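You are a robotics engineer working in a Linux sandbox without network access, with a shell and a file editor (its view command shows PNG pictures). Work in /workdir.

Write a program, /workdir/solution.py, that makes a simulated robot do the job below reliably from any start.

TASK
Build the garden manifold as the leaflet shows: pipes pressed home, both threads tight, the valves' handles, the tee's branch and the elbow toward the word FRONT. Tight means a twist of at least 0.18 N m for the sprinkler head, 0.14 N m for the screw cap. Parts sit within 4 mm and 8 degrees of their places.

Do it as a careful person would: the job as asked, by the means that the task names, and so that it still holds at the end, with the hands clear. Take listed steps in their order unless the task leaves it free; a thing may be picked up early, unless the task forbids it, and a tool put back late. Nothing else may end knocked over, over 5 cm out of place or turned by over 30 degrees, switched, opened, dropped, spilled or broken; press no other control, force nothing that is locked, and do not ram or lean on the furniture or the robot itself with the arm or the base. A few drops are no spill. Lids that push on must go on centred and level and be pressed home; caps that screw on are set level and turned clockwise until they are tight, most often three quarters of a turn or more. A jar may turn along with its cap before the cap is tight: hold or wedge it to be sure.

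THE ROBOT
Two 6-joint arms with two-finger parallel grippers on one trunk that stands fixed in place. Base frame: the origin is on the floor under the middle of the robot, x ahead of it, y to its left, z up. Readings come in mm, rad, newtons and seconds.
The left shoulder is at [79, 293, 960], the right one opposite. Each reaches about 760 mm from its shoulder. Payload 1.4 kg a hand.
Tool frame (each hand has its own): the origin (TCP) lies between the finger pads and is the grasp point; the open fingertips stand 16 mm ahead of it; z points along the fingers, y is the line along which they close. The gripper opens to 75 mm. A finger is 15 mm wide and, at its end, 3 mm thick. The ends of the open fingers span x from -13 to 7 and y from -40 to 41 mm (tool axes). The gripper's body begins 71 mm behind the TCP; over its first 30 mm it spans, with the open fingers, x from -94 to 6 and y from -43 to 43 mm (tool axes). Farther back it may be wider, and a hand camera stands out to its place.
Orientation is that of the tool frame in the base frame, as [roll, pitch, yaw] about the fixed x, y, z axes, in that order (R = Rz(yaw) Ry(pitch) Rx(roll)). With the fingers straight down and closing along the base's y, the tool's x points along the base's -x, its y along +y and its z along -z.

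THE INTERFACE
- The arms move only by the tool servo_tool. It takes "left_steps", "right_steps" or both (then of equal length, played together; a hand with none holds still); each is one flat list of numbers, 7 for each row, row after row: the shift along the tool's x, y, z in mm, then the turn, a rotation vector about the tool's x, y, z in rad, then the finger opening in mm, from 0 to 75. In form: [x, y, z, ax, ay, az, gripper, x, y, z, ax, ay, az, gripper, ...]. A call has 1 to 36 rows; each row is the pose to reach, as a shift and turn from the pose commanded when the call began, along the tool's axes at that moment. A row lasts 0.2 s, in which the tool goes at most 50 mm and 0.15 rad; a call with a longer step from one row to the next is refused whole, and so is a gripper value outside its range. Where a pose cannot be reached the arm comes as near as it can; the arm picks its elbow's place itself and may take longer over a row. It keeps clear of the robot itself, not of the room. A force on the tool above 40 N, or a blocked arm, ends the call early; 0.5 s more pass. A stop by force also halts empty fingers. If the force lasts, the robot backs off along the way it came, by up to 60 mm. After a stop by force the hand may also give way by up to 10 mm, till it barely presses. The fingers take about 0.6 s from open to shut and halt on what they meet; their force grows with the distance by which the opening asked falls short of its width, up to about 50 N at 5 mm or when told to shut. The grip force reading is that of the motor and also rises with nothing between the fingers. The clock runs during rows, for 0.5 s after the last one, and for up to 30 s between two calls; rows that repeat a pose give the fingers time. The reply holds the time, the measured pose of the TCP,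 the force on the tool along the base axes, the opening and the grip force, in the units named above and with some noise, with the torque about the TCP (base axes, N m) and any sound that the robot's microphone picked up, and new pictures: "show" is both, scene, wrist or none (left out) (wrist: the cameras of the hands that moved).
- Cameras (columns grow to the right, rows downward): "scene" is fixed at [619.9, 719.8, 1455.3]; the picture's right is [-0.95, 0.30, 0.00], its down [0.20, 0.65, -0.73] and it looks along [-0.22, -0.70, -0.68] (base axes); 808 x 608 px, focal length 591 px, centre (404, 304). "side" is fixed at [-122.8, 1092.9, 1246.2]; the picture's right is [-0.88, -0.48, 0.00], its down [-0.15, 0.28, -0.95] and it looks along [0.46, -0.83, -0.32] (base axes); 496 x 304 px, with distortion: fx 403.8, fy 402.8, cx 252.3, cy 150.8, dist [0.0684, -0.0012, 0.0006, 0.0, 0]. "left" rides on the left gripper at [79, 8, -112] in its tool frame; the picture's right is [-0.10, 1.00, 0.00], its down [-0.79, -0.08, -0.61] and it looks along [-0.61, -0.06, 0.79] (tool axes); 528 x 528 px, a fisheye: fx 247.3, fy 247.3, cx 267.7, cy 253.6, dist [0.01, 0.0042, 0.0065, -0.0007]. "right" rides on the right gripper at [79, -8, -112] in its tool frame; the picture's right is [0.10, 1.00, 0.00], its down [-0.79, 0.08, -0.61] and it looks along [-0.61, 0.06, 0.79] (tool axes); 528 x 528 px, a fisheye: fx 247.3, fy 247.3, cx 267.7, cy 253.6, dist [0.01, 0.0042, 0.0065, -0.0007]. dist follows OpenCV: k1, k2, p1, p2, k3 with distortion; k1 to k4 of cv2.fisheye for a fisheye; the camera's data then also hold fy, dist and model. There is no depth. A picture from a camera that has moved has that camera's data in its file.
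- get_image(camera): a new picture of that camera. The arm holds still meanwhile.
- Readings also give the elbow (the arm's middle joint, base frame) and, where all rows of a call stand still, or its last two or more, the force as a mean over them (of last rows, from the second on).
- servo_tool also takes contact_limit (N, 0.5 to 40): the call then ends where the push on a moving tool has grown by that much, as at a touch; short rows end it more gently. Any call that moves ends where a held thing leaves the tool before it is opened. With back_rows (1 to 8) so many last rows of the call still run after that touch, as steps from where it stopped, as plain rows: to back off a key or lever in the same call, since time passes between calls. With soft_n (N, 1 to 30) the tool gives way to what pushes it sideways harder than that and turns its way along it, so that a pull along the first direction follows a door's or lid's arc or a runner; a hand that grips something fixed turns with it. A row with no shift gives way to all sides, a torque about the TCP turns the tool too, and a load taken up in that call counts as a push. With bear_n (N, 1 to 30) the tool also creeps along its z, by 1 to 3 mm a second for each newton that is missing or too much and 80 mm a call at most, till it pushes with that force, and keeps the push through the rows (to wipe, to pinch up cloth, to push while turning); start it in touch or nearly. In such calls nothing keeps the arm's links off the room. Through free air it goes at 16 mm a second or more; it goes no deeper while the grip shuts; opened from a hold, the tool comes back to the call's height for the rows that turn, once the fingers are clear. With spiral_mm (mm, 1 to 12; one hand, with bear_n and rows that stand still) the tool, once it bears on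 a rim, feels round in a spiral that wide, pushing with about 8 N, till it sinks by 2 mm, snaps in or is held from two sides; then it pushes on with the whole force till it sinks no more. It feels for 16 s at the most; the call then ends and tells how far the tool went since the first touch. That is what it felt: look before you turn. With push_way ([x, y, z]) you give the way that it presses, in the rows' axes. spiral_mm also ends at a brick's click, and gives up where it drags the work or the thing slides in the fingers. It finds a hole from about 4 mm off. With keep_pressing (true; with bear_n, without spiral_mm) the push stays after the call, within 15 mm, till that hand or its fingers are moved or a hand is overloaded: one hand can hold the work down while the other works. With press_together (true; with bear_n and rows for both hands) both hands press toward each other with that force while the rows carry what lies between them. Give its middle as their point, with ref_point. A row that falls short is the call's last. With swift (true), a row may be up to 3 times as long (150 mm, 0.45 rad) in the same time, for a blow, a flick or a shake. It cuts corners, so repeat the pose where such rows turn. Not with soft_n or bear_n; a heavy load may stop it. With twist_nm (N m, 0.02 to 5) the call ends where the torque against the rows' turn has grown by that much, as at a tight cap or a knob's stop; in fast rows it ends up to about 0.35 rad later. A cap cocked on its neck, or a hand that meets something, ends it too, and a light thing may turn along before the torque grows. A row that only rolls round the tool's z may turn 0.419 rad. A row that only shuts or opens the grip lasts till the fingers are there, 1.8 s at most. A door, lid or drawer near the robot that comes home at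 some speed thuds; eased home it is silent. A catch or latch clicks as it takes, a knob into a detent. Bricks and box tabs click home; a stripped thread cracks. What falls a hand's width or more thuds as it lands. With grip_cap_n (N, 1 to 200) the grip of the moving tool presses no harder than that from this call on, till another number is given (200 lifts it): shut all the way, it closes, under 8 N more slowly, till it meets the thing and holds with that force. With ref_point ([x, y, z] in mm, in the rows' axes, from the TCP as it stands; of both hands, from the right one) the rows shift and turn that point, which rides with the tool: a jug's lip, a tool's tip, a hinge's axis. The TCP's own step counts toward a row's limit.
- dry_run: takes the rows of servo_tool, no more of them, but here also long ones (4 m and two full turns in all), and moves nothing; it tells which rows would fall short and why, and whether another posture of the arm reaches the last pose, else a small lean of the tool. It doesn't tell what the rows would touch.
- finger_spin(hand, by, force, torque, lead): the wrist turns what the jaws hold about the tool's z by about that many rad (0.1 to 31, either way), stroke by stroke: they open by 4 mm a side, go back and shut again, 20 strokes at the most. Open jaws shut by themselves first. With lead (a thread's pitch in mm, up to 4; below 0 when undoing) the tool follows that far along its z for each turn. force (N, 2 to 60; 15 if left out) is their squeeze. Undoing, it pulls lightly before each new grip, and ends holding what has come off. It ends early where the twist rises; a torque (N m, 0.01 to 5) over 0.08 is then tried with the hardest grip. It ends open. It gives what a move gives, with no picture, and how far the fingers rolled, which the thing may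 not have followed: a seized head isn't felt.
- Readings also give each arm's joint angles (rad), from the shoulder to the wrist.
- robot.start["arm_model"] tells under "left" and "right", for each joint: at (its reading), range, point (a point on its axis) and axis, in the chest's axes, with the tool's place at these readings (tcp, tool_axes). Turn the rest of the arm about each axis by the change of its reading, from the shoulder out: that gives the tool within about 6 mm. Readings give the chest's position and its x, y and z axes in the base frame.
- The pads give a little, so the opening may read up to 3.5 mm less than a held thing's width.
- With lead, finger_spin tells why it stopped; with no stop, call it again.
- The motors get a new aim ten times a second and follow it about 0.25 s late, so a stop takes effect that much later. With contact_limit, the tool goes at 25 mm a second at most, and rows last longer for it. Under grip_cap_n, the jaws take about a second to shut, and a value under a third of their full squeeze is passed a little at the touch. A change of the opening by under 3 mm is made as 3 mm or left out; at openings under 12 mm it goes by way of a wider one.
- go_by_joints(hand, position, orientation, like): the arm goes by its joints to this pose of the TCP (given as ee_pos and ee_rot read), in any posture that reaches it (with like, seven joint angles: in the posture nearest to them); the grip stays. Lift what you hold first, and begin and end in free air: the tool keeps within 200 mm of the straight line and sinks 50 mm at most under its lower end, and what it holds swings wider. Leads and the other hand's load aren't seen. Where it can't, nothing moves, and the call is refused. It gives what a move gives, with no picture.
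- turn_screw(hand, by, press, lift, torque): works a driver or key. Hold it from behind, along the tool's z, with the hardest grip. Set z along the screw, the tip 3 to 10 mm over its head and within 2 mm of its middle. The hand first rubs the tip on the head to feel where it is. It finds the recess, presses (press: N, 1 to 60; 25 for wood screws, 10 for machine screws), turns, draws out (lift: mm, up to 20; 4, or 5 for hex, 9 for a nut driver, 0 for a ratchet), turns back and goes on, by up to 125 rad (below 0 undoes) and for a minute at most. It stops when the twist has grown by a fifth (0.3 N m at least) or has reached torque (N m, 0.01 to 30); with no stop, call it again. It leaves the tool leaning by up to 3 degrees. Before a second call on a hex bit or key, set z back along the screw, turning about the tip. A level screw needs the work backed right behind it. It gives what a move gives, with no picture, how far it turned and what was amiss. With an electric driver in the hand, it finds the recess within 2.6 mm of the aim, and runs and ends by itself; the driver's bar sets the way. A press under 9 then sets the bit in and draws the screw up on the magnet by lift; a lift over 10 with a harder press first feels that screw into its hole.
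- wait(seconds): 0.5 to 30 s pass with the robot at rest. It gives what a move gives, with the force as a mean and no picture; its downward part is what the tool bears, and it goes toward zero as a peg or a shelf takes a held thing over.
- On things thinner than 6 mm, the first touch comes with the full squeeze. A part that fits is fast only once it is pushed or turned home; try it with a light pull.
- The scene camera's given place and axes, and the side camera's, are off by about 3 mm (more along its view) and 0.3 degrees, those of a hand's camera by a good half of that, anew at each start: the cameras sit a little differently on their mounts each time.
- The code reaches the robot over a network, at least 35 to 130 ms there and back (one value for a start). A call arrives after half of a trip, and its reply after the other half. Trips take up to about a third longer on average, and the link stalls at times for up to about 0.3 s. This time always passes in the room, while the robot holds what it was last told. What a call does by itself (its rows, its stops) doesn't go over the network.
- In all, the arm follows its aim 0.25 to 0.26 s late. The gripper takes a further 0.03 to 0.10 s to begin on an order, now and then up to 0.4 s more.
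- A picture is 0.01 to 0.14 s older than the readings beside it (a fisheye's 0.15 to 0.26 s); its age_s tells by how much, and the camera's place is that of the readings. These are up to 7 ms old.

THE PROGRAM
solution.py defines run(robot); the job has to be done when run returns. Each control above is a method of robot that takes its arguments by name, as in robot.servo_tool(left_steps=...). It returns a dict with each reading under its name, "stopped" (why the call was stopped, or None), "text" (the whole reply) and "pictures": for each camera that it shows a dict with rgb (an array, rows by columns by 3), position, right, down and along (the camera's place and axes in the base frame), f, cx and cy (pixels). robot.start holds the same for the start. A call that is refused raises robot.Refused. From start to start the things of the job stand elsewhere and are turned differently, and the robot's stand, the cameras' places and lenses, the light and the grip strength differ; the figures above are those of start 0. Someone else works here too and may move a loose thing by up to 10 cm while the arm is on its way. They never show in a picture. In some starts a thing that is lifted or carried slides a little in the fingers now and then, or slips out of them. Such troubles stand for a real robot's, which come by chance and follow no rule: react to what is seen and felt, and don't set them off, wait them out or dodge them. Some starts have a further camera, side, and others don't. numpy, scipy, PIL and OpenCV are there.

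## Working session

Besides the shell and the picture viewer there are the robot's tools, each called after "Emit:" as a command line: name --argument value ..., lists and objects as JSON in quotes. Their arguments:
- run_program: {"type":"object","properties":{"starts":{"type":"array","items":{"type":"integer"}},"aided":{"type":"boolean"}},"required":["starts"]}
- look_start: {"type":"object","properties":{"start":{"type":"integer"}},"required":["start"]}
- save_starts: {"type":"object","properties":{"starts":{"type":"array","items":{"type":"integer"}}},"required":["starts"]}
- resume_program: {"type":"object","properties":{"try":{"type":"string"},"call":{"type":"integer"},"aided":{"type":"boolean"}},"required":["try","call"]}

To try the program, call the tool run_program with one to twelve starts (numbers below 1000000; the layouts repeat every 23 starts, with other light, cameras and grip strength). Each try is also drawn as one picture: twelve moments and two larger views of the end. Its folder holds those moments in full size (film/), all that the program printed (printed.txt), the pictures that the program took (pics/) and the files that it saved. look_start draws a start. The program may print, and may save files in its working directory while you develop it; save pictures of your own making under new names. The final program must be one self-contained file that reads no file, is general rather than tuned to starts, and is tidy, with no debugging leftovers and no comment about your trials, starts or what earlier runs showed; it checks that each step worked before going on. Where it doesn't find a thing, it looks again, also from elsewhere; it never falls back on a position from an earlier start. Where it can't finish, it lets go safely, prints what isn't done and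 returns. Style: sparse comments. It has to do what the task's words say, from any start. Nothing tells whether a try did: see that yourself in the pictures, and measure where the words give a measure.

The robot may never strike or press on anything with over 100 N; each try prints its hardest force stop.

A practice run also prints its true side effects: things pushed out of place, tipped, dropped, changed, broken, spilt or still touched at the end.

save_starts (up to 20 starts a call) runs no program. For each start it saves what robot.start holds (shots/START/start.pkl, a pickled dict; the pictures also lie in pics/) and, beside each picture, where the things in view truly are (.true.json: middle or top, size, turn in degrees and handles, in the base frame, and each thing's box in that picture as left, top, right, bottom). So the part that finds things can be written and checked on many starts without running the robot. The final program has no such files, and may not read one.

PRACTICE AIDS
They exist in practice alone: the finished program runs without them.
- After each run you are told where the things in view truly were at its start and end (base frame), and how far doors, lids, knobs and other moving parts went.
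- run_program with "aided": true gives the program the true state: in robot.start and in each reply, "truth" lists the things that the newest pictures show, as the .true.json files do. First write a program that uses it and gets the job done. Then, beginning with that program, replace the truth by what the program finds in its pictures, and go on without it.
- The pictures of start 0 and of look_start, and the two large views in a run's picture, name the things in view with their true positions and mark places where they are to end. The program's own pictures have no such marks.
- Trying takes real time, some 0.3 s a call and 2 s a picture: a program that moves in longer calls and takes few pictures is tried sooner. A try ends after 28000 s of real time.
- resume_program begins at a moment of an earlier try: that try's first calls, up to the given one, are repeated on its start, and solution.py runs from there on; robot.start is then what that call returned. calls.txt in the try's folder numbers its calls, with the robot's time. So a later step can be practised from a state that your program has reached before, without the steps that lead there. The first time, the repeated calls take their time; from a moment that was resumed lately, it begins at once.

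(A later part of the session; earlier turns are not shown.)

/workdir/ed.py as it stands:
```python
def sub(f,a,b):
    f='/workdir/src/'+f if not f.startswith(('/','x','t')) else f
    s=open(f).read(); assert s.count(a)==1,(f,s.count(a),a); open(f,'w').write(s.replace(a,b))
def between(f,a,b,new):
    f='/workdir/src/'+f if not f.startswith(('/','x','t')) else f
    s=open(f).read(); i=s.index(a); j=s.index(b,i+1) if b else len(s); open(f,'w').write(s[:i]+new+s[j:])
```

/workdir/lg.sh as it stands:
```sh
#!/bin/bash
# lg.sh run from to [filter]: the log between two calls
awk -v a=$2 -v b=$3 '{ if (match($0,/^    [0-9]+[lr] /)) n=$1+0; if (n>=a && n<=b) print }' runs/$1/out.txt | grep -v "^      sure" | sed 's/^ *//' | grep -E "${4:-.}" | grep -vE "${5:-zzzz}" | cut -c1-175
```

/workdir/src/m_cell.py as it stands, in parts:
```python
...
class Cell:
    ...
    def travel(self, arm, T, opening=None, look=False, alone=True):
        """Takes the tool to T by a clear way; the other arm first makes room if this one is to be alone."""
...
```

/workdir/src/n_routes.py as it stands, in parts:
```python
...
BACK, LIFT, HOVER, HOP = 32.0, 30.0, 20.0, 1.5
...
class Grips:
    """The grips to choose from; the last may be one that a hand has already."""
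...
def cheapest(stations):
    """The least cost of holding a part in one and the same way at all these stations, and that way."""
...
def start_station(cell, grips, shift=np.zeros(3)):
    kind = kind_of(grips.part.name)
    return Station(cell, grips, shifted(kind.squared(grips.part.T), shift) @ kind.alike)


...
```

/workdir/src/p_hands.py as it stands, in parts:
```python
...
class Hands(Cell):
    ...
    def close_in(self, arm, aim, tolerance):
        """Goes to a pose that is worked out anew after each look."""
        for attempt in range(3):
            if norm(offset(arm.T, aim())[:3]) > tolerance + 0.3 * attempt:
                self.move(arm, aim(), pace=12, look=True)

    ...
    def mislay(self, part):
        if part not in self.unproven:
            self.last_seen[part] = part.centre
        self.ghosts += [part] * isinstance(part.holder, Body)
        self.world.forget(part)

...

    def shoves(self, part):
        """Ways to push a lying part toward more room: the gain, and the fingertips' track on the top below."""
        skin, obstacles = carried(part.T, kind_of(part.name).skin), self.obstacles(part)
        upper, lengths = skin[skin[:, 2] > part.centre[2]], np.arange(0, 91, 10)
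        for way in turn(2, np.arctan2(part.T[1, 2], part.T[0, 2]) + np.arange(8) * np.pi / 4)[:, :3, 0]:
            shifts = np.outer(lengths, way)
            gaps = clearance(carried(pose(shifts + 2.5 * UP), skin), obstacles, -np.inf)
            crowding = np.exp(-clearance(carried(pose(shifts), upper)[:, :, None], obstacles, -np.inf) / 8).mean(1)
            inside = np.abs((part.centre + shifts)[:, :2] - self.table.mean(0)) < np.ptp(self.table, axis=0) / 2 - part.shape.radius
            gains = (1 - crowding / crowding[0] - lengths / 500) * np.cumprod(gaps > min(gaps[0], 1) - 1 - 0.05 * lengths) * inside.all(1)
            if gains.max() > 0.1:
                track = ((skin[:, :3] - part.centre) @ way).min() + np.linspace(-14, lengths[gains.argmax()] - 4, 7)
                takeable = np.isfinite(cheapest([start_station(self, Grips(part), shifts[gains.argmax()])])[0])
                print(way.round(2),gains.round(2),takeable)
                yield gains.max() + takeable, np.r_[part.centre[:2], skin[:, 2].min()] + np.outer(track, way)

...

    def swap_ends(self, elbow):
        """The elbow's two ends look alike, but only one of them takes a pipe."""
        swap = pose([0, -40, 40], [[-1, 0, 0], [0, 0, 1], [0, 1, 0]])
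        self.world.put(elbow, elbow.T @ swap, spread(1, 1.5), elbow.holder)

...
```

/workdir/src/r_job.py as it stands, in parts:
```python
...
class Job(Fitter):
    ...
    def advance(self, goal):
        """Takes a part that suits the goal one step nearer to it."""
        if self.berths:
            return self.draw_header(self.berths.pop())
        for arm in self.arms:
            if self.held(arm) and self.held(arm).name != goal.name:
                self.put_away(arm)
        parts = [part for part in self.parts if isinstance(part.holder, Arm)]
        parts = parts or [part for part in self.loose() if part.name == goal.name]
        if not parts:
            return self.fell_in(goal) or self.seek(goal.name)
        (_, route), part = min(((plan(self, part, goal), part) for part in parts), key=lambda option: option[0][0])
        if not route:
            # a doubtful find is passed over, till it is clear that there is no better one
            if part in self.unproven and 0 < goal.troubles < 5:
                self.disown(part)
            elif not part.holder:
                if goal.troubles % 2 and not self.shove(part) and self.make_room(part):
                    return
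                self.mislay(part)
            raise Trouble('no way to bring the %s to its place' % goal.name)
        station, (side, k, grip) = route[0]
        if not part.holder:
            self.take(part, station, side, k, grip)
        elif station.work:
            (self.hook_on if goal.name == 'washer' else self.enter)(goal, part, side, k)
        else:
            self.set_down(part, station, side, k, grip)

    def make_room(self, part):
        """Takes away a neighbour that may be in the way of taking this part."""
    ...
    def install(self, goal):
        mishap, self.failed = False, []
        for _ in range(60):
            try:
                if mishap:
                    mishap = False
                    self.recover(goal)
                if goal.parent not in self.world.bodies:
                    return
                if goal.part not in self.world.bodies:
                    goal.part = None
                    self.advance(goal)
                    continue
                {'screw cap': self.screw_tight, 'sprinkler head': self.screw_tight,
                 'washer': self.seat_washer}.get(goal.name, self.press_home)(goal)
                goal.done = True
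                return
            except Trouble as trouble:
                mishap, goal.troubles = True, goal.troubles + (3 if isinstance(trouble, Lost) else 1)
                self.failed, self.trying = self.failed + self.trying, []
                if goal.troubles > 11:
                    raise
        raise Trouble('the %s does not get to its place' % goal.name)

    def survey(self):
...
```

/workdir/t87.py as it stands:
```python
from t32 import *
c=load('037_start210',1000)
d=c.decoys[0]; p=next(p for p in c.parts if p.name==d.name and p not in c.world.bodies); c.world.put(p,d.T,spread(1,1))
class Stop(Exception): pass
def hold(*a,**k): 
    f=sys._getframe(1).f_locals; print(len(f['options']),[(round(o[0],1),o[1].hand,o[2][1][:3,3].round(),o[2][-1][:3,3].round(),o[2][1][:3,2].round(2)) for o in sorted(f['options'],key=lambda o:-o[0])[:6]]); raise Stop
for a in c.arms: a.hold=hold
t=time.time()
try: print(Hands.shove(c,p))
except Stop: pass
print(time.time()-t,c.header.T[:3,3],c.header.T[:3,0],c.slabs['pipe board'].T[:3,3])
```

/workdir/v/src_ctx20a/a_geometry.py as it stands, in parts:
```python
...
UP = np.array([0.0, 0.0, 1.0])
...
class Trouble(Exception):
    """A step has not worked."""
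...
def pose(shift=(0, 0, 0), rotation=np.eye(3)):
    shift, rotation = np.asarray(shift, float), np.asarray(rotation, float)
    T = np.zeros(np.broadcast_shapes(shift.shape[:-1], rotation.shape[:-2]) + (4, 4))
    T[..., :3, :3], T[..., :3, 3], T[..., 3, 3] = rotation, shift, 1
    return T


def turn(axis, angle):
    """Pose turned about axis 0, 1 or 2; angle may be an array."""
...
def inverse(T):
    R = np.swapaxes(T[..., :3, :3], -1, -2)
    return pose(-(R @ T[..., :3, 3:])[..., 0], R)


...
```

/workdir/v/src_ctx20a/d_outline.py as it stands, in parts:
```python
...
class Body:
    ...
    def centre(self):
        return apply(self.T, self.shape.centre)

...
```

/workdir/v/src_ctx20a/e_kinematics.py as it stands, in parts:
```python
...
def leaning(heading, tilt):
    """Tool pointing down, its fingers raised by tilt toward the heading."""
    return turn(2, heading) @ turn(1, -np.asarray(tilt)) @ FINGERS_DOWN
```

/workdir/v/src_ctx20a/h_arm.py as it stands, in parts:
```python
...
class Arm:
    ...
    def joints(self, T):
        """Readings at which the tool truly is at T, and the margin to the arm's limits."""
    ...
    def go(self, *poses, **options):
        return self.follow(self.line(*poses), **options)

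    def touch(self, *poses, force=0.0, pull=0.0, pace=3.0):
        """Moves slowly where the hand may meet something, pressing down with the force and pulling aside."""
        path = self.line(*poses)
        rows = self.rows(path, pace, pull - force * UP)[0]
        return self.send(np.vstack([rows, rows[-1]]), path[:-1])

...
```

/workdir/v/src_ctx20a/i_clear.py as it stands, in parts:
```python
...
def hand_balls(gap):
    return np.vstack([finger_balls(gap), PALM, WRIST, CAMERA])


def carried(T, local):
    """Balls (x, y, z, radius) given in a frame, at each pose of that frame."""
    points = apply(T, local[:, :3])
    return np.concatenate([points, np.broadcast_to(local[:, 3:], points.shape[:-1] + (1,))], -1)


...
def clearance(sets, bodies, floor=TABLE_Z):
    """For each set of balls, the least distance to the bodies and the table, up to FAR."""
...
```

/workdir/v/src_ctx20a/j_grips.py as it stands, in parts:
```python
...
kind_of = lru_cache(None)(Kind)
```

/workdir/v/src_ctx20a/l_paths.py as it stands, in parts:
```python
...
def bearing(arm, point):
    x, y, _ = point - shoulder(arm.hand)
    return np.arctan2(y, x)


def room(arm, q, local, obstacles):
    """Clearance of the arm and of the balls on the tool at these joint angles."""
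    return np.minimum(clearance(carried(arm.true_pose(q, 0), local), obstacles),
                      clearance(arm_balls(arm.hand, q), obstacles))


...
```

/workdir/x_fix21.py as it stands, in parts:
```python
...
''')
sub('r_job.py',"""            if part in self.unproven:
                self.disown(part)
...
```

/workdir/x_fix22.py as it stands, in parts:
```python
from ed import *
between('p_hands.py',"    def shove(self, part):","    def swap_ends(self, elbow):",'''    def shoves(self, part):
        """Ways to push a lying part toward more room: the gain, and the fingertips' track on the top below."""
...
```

```bash
cd /workdir && cat > x_fix23.py <<'EOF'
from ed import *
between('p_hands.py',"    def shoves(self, part):","    def swap_ends(self, elbow):",'''    def takeable(self, part, shift=np.zeros(3)):
        return np.isfinite(cheapest([start_station(self, Grips(part), shift)])[0])

    def shoves(self, part):
        """Ways to push a lying part toward more room: their worth, and the fingertips' track on the top below."""
        skin, obstacles = carried(part.T, kind_of(part.name).skin), self.obstacles(part)
        upper, lengths = skin[skin[:, 2] > part.centre[2]], np.arange(0, 91, 10)
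        for way in turn(2, np.arctan2(part.T[1, 2], part.T[0, 2]) + np.arange(8) * np.pi / 4)[:, :3, 0]:
            shifts = np.outer(lengths, way)
            gaps = clearance(carried(pose(shifts + 2.5 * UP), skin), obstacles, -np.inf)
            crowding = np.exp(-clearance(carried(pose(shifts), upper)[:, :, None], obstacles, -np.inf) / 8).mean(1)
            inside = np.abs((part.centre + shifts)[:, :2] - self.table.mean(0)) < np.ptp(self.table, axis=0) / 2 - part.shape.radius
            fair = np.cumprod(gaps > min(gaps[0], 1) - 1 - 0.05 * lengths) * inside.all(1) * (lengths > 10)
            gains = (1 - crowding / crowding[0] - lengths / 600) * fair
            if gains.max() > 0.1:
                track = ((skin[:, :3] - part.centre) @ way).min() + np.linspace(-14, lengths[gains.argmax()] - 4, 7)
                yield (gains.max() + self.takeable(part, shifts[gains.argmax()]),
                       np.r_[part.centre[:2], skin[:, 2].min()] + np.outer(track, way))

    def shove(self, part):
        """Pushes a lying part that the fingers can't get round with their shut tips; returns whether it did."""
        if part.T[2, 2] > 0.99 or self.takeable(part):
            return False
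        hand, options = hand_balls(0), []
        for (worth, track), arm, swing, tilt, height in product(self.shoves(part), self.arms, np.arange(-1.5, 1.6, 0.5),
                                                                (-0.2, 0.1, 0.4), (5, 12, 19)):
            T = pose(track + height * UP) @ leaning(bearing(arm, track[0]) + swing, tilt) @ pose(-16 * UP)
            T = np.vstack([[T[0] @ pose(-BACK * UP)], T])
            (q, margin), gaps = arm.joints(T), clearance(carried(T, hand), [part])
            if margin.min() > 0.08 and gaps[:2].min() > 3 and gaps.min() < -1:
                gap = room(arm, q, hand, self.obstacles(part)).min()
                options += [(worth + 0.1 * min(gap, 4) - 0.01 * height, arm, inverse(part.T) @ T)] * int(gap > 0.8)
        if options:
            _, arm, local = max(options, key=lambda option: option[0])
            arm.hold(0, rows=1)
            self.travel(arm, part.T @ local[0], look=True)
            self.close_in(arm, lambda: part.T @ local[1], 1.2)
            arm.touch(part.T @ local[-1], pace=4)
            arm.go(part.T @ local[-2] @ pose(-BACK * UP), pace=10)
        return bool(options)

''')
between('r_job.py',"        if not route:\n","        station, (side, k, grip) = route[0]",'''        if not route:
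            # a doubtful find is looked at again and then passed over, till it is clear that there is no better one
            if part in self.unproven and goal.troubles < 5:
                (self.disown if goal.troubles else self.mislay)(part)
            elif not part.holder:
                if not self.shove(part) and goal.troubles % 2 and self.make_room(part):
                    return
                self.mislay(part)
            raise Trouble('no way to bring the %s to its place' % goal.name)
''')
EOF
python x_fix23.py; ./mk.sh harness.py v/resume.py trace.py; python t87.py; echo "UPTO=14; CLOCK=2800" > v/u.py; ./go.sh 037_start210 918 v/u.py
```

```text
8 [(np.float64(0.5), 'left', array([-23.,   0.,  69.]), array([-22.,   0.,   9.]), array([ 0.91, -0.03,  0.41])), (np.float64(0.5), 'left', array([-16.,   0.,  70.]), array([-15.,   0.,  10.]), array([ 0.91, -0.03,  0.41])), (np.float64(0.4), 'left', array([-25.,  -1.,  74.]), array([-23.,  -1.,  14.]), array([0.99, 0.04, 0.11])), (np.float64(0.4), 'left', array([-10.,   3.,  78.]), array([-9.,  3., 18.]), array([ 0.98, -0.16, -0.1 ])), (np.float64(0.3), 'left', array([-25.,  -1.,  75.]), array([-23.,  -1.,  15.]), array([0.99, 0.08, 0.08])), (np.float64(0.3), 'left', array([-23.,   6.,  76.]), array([-22.,   6.,  16.]), array([ 0.92, -0.39,  0.02]))]
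8.612839460372925 [513.54   9.55 719.78] [-0.05 -1.    0.  ] [475.14 336.43 719.91]
```

Emit:
resume_program --try "037_start210" --call 918 --aided true

```text
start 210: the program ran to its end; ended at 2433 s after 94 calls; force stops 0; side effects: none; picture: runs/038_start210/film.png
truly, at the start (base frame, mm): manifold header middle [516.0, 11.0, 767.0], turned -93.0 degrees; threaded adaptor middle [362.0, -138.0, 738.0], turned -157.0 degrees; rubber washer middle [377.0, -306.0, 738.0], turned -90.0 degrees; blue-handled stop valve middle [552.0, -306.0, 768.0], turned -90.0 degrees; red-handled stop valve middle [552.0, -361.0, 768.0], turned -90.0 degrees; banded tee middle [548.0, -416.0, 768.0], turned -90.0 degrees; hose tail middle [422.0, -343.0, 756.0], turned 11.0 degrees; spout elbow middle [489.0, -381.0, 755.0], turned -58.0 degrees; stop end middle [442.0, -467.0, 744.0], turned 8.0 degrees; long pipe middle [567.0, 379.0, 786.0], turned -84.0 degrees; short pipe middle [494.0, 357.0, 740.0], turned 63.0 degrees; short pipe middle [478.0, 305.0, 769.0], turned -84.0 degrees; long pipe middle [541.0, 312.0, 786.0], turned -84.0 degrees; sprinkler head middle [377.0, -361.0, 751.0], turned -90.0 degrees; screw cap middle [342.0, -413.0, 738.0], turned 78.0 degrees; stub pipe middle [379.0, 360.0, 760.0], turned -84.0 degrees
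truly, at the end (base frame, mm): manifold header middle [516.0, 11.0, 767.0], turned -93.0 degrees; threaded adaptor middle [524.0, 181.0, 885.0], turned 154.0 degrees; rubber washer middle [524.0, 181.0, 896.0], turned -51.0 degrees; blue-handled stop valve middle [511.0, 97.0, 866.0], turned -93.0 degrees; red-handled stop valve middle [507.0, 11.0, 866.0], turned -89.0 degrees; banded tee middle [498.0, -74.0, 901.0], turned -89.0 degrees; hose tail middle [421.0, -342.0, 756.0], turned 11.0 degrees; spout elbow middle [487.0, -378.0, 755.0], turned -55.0 degrees; stop end middle [441.0, -466.0, 744.0], turned 7.0 degrees; long pipe middle [512.0, -74.0, 828.0], turned -119.0 degrees; short pipe middle [516.0, 11.0, 810.0], turned 113.0 degrees; short pipe middle [520.0, 96.0, 810.0], turned -111.0 degrees; long pipe middle [524.0, 181.0, 828.0], turned -89.0 degrees; sprinkler head middle [524.0, 181.0, 920.0], turned -32.0 degrees; screw cap middle [508.0, -158.0, 811.0], turned 149.0 degrees; stub pipe middle [516.0, 11.0, 912.0], turned -131.0 degrees
troubles [('stub pipe', 1), ('stub pipe', 2)] skipped None open ['hose tail', 'elbow', 'stop end']
```

```bash
cd /workdir; ./lg.sh 038_start210 918 1015 "" "travel<try|standby|second_look|sure " | cut -c1-170 | head -70
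```

```text
919l shove<advance g0.0 F(-1 1 0) Tz0.02
920l travel<shove g0.0 F(-1 1 0) Tz0.01
921l _go2<close_in g0.0 F(-1 1 0) Tz-0.03
922l _go2<close_in g0.0 F(0 -0 -0) Tz0.00
923l touch<shove g0.0 F(2 -0 0) Tz-0.03
924l _go2<shove g0.0 F(1 1 0) Tz0.03
(raised: no way to bring the stub pipe to its place)
>recover #924 t=2100 
925l recover<install g45.4 F(1 -0 -1) Tz-0.03
926l travel<park g45.4 F(0 -0 0) Tz0.03
>find_header #926 t=2104 
>inspect #927 t=2110 
929l travel<park g75.0 F(1 0 1) Tz0.02
>seek #930 t=2127 
>search 930 ['stub pipe'] [[344.0, 119.0], [614.0, 389.0]]
find stub (430 255)42
find stub (430 255)40 stub (467 216)-6
searched 12s 936 missing [] stub (430 255 732)(1.0 -0.0 -0.0)
>shove #936 t=2158 
937l shove<advance g0.0 F(-1 1 0) Tz0.00
938r travel<park g75.0 F(2 0 -1) Tz0.00
939l travel<shove g0.0 F(-2 -0 0) Tz-0.01
940l _go2<close_in g0.0 F(-3 0 0) Tz0.02
941l _go2<close_in g0.0 F(1 0 0) Tz0.01
942l _go2<close_in g0.0 F(0 -0 -0) Tz0.02
943l touch<shove g0.0 F(2 -0 -1) Tz0.01
944l _go2<shove g0.0 F(-0 1 -1) Tz0.04
(raised: no way to bring the stub pipe to its place)
>recover #944 t=2205 
945l recover<install g45.4 F(0 -0 0) Tz0.03
946l travel<park g45.4 F(1 -0 -1) Tz0.01
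>find_header #946 t=2209 
>inspect #947 t=2215 
949l travel<park g75.0 F(1 0 0) Tz-0.01
>seek #950 t=2232 
>search 950 ['stub pipe'] [[294.0, 120.0], [564.0, 390.0]]
find stub (428 247)48
find stub (428 247)45 stub (467 216)1
searched 11s 956 missing [] stub (428 247 731)(1.0 -0.0 -0.0)
>grab #956 t=2261 stub pipe L at(459 247 731) axis(-1.0 0.0 0.0) tilt43 reach355 grip(5 0 47) cost1.3 play8
>reach_for #956 t=2261 
957r travel<park g75.0 F(0 -0 -0) Tz0.03
958l travel<reach_for g29.6 F(1 0 0) Tz-0.03 s39 T(88.1 -235.8 180.4) t0 y-131.0
959l _go2<reach_for g29.6 F(-0 -0 2) Tz0.02 s41 T(87.7 -235.8 180.6) t0 y-131.0
960l _go2<close_in g29.6 F(-3 0 4) Tz-0.02 s38 T(87.6 -235.9 180.6) t0 y-131.0
961l pinch<grasp g20.7 F(-1 -1 2) Tz0.04
962l pinch<grasp g20.7 F(-1 -0 1) Tz0.00
963l _go2<take g20.7 F(1 1 -1) Tz-0.03
964l watch<take g20.7 F(1 1 -2) Tz-0.02 hand(-7.5 -0.2 14.7) s51 T(87.1 -236.2 150.2) t0 y-131.0
>set_down #964 t=2288 stub pipe L at(391 70 720) axis(0.0 0.0 1.0) tilt45 reach401 grip(5 0 47) cost0.5 play16
965l travel<set_down g20.7 F(-0 2 -0) Tz0.03
966l watch<set_down g20.7 F(0 2 1) Tz0.01 hand(-7.4 -0.2 14.7) s24 T(124.1 -61.8 132.9) t0 y-131.0
likeliest 0.03 vs 0.00 (1) apart 13  T(124.1 -61.8 132.9) t0 y-131.0 ->  T(119.2 -65.4 136.7) t0 y-131.0
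967l _go2<set_down g20.7 F(-0 1 0) Tz0.04 hand(-7.0 -0.1 14.3) s38 T(124.1 -59.4 152.1) t0 y-131.0
968l touch<set_down g20.7 F(-1 1 1) Tz0.03
969l let_go<set_down g36.7 F(-1 1 1) Tz0.02
970l _go2<let_go g36.7 F(1 -0 -1) Tz-0.01 s31 T(122.8 -58.3 161.0) t0 y-131.0
>grab #970 t=2304 stub pipe R at(393 69 720) axis(0.0 -0.0 1.0) tilt29 reach497 grip(0 0 50) cost0.2 play16
>reach_for #970 t=2304 
971l travel<park g36.7 F(0 -0 -1) Tz-0.03
972r travel<reach_for g38.0 F(-1 0 0) Tz-0.03 s71 T(121.6 -58.7 160.9) t0 y-131.0
973r _go2<reach_for g38.0 F(-1 -1 1) Tz-0.02 s69 T(121.9 -58.9 160.9) t0 y-131.0
974r _go2<close_in g38.0 F(-0 -1 0) Tz0.01 s68 T(122.0 -58.9 160.8) t0 y-131.0
975r _go2<close_in g38.0 F(1 0 0) Tz-0.02 s65 T(122.0 -59.0 160.7) t0 y-131.0
976r _go2<close_in g38.0 F(1 2 -2) Tz-0.03 s65 T(122.1 -59.0 160.7) t0 y-131.0
977r pinch<grasp g20.9 F(1 -0 -0) Tz-0.02
978r pinch<grasp g20.9 F(0 1 0) Tz0.02
979r _go2<take g20.9 F(0 1 -1) Tz0.00
980r watch<take g20.9 F(0 -0 -1) Tz0.01 hand(11.7 0.2 15.1) s74 T(122.4 -57.4 130.4) t0 y-131.0
>enter #980 t=2329 
```

```bash
cd /workdir && python - <<'EOF'
from ed import *
sub('r_job.py',"""                if goal.troubles > 11:
                    raise
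""","""                if goal.troubles > 11:
                    raise
                print('Trying again: %s.' % trouble)
""")
EOF
cp -r src v/src_ctx20b; ./go.sh v/skip.py; cat v/skip.py
```

```text
SKIP=True
```

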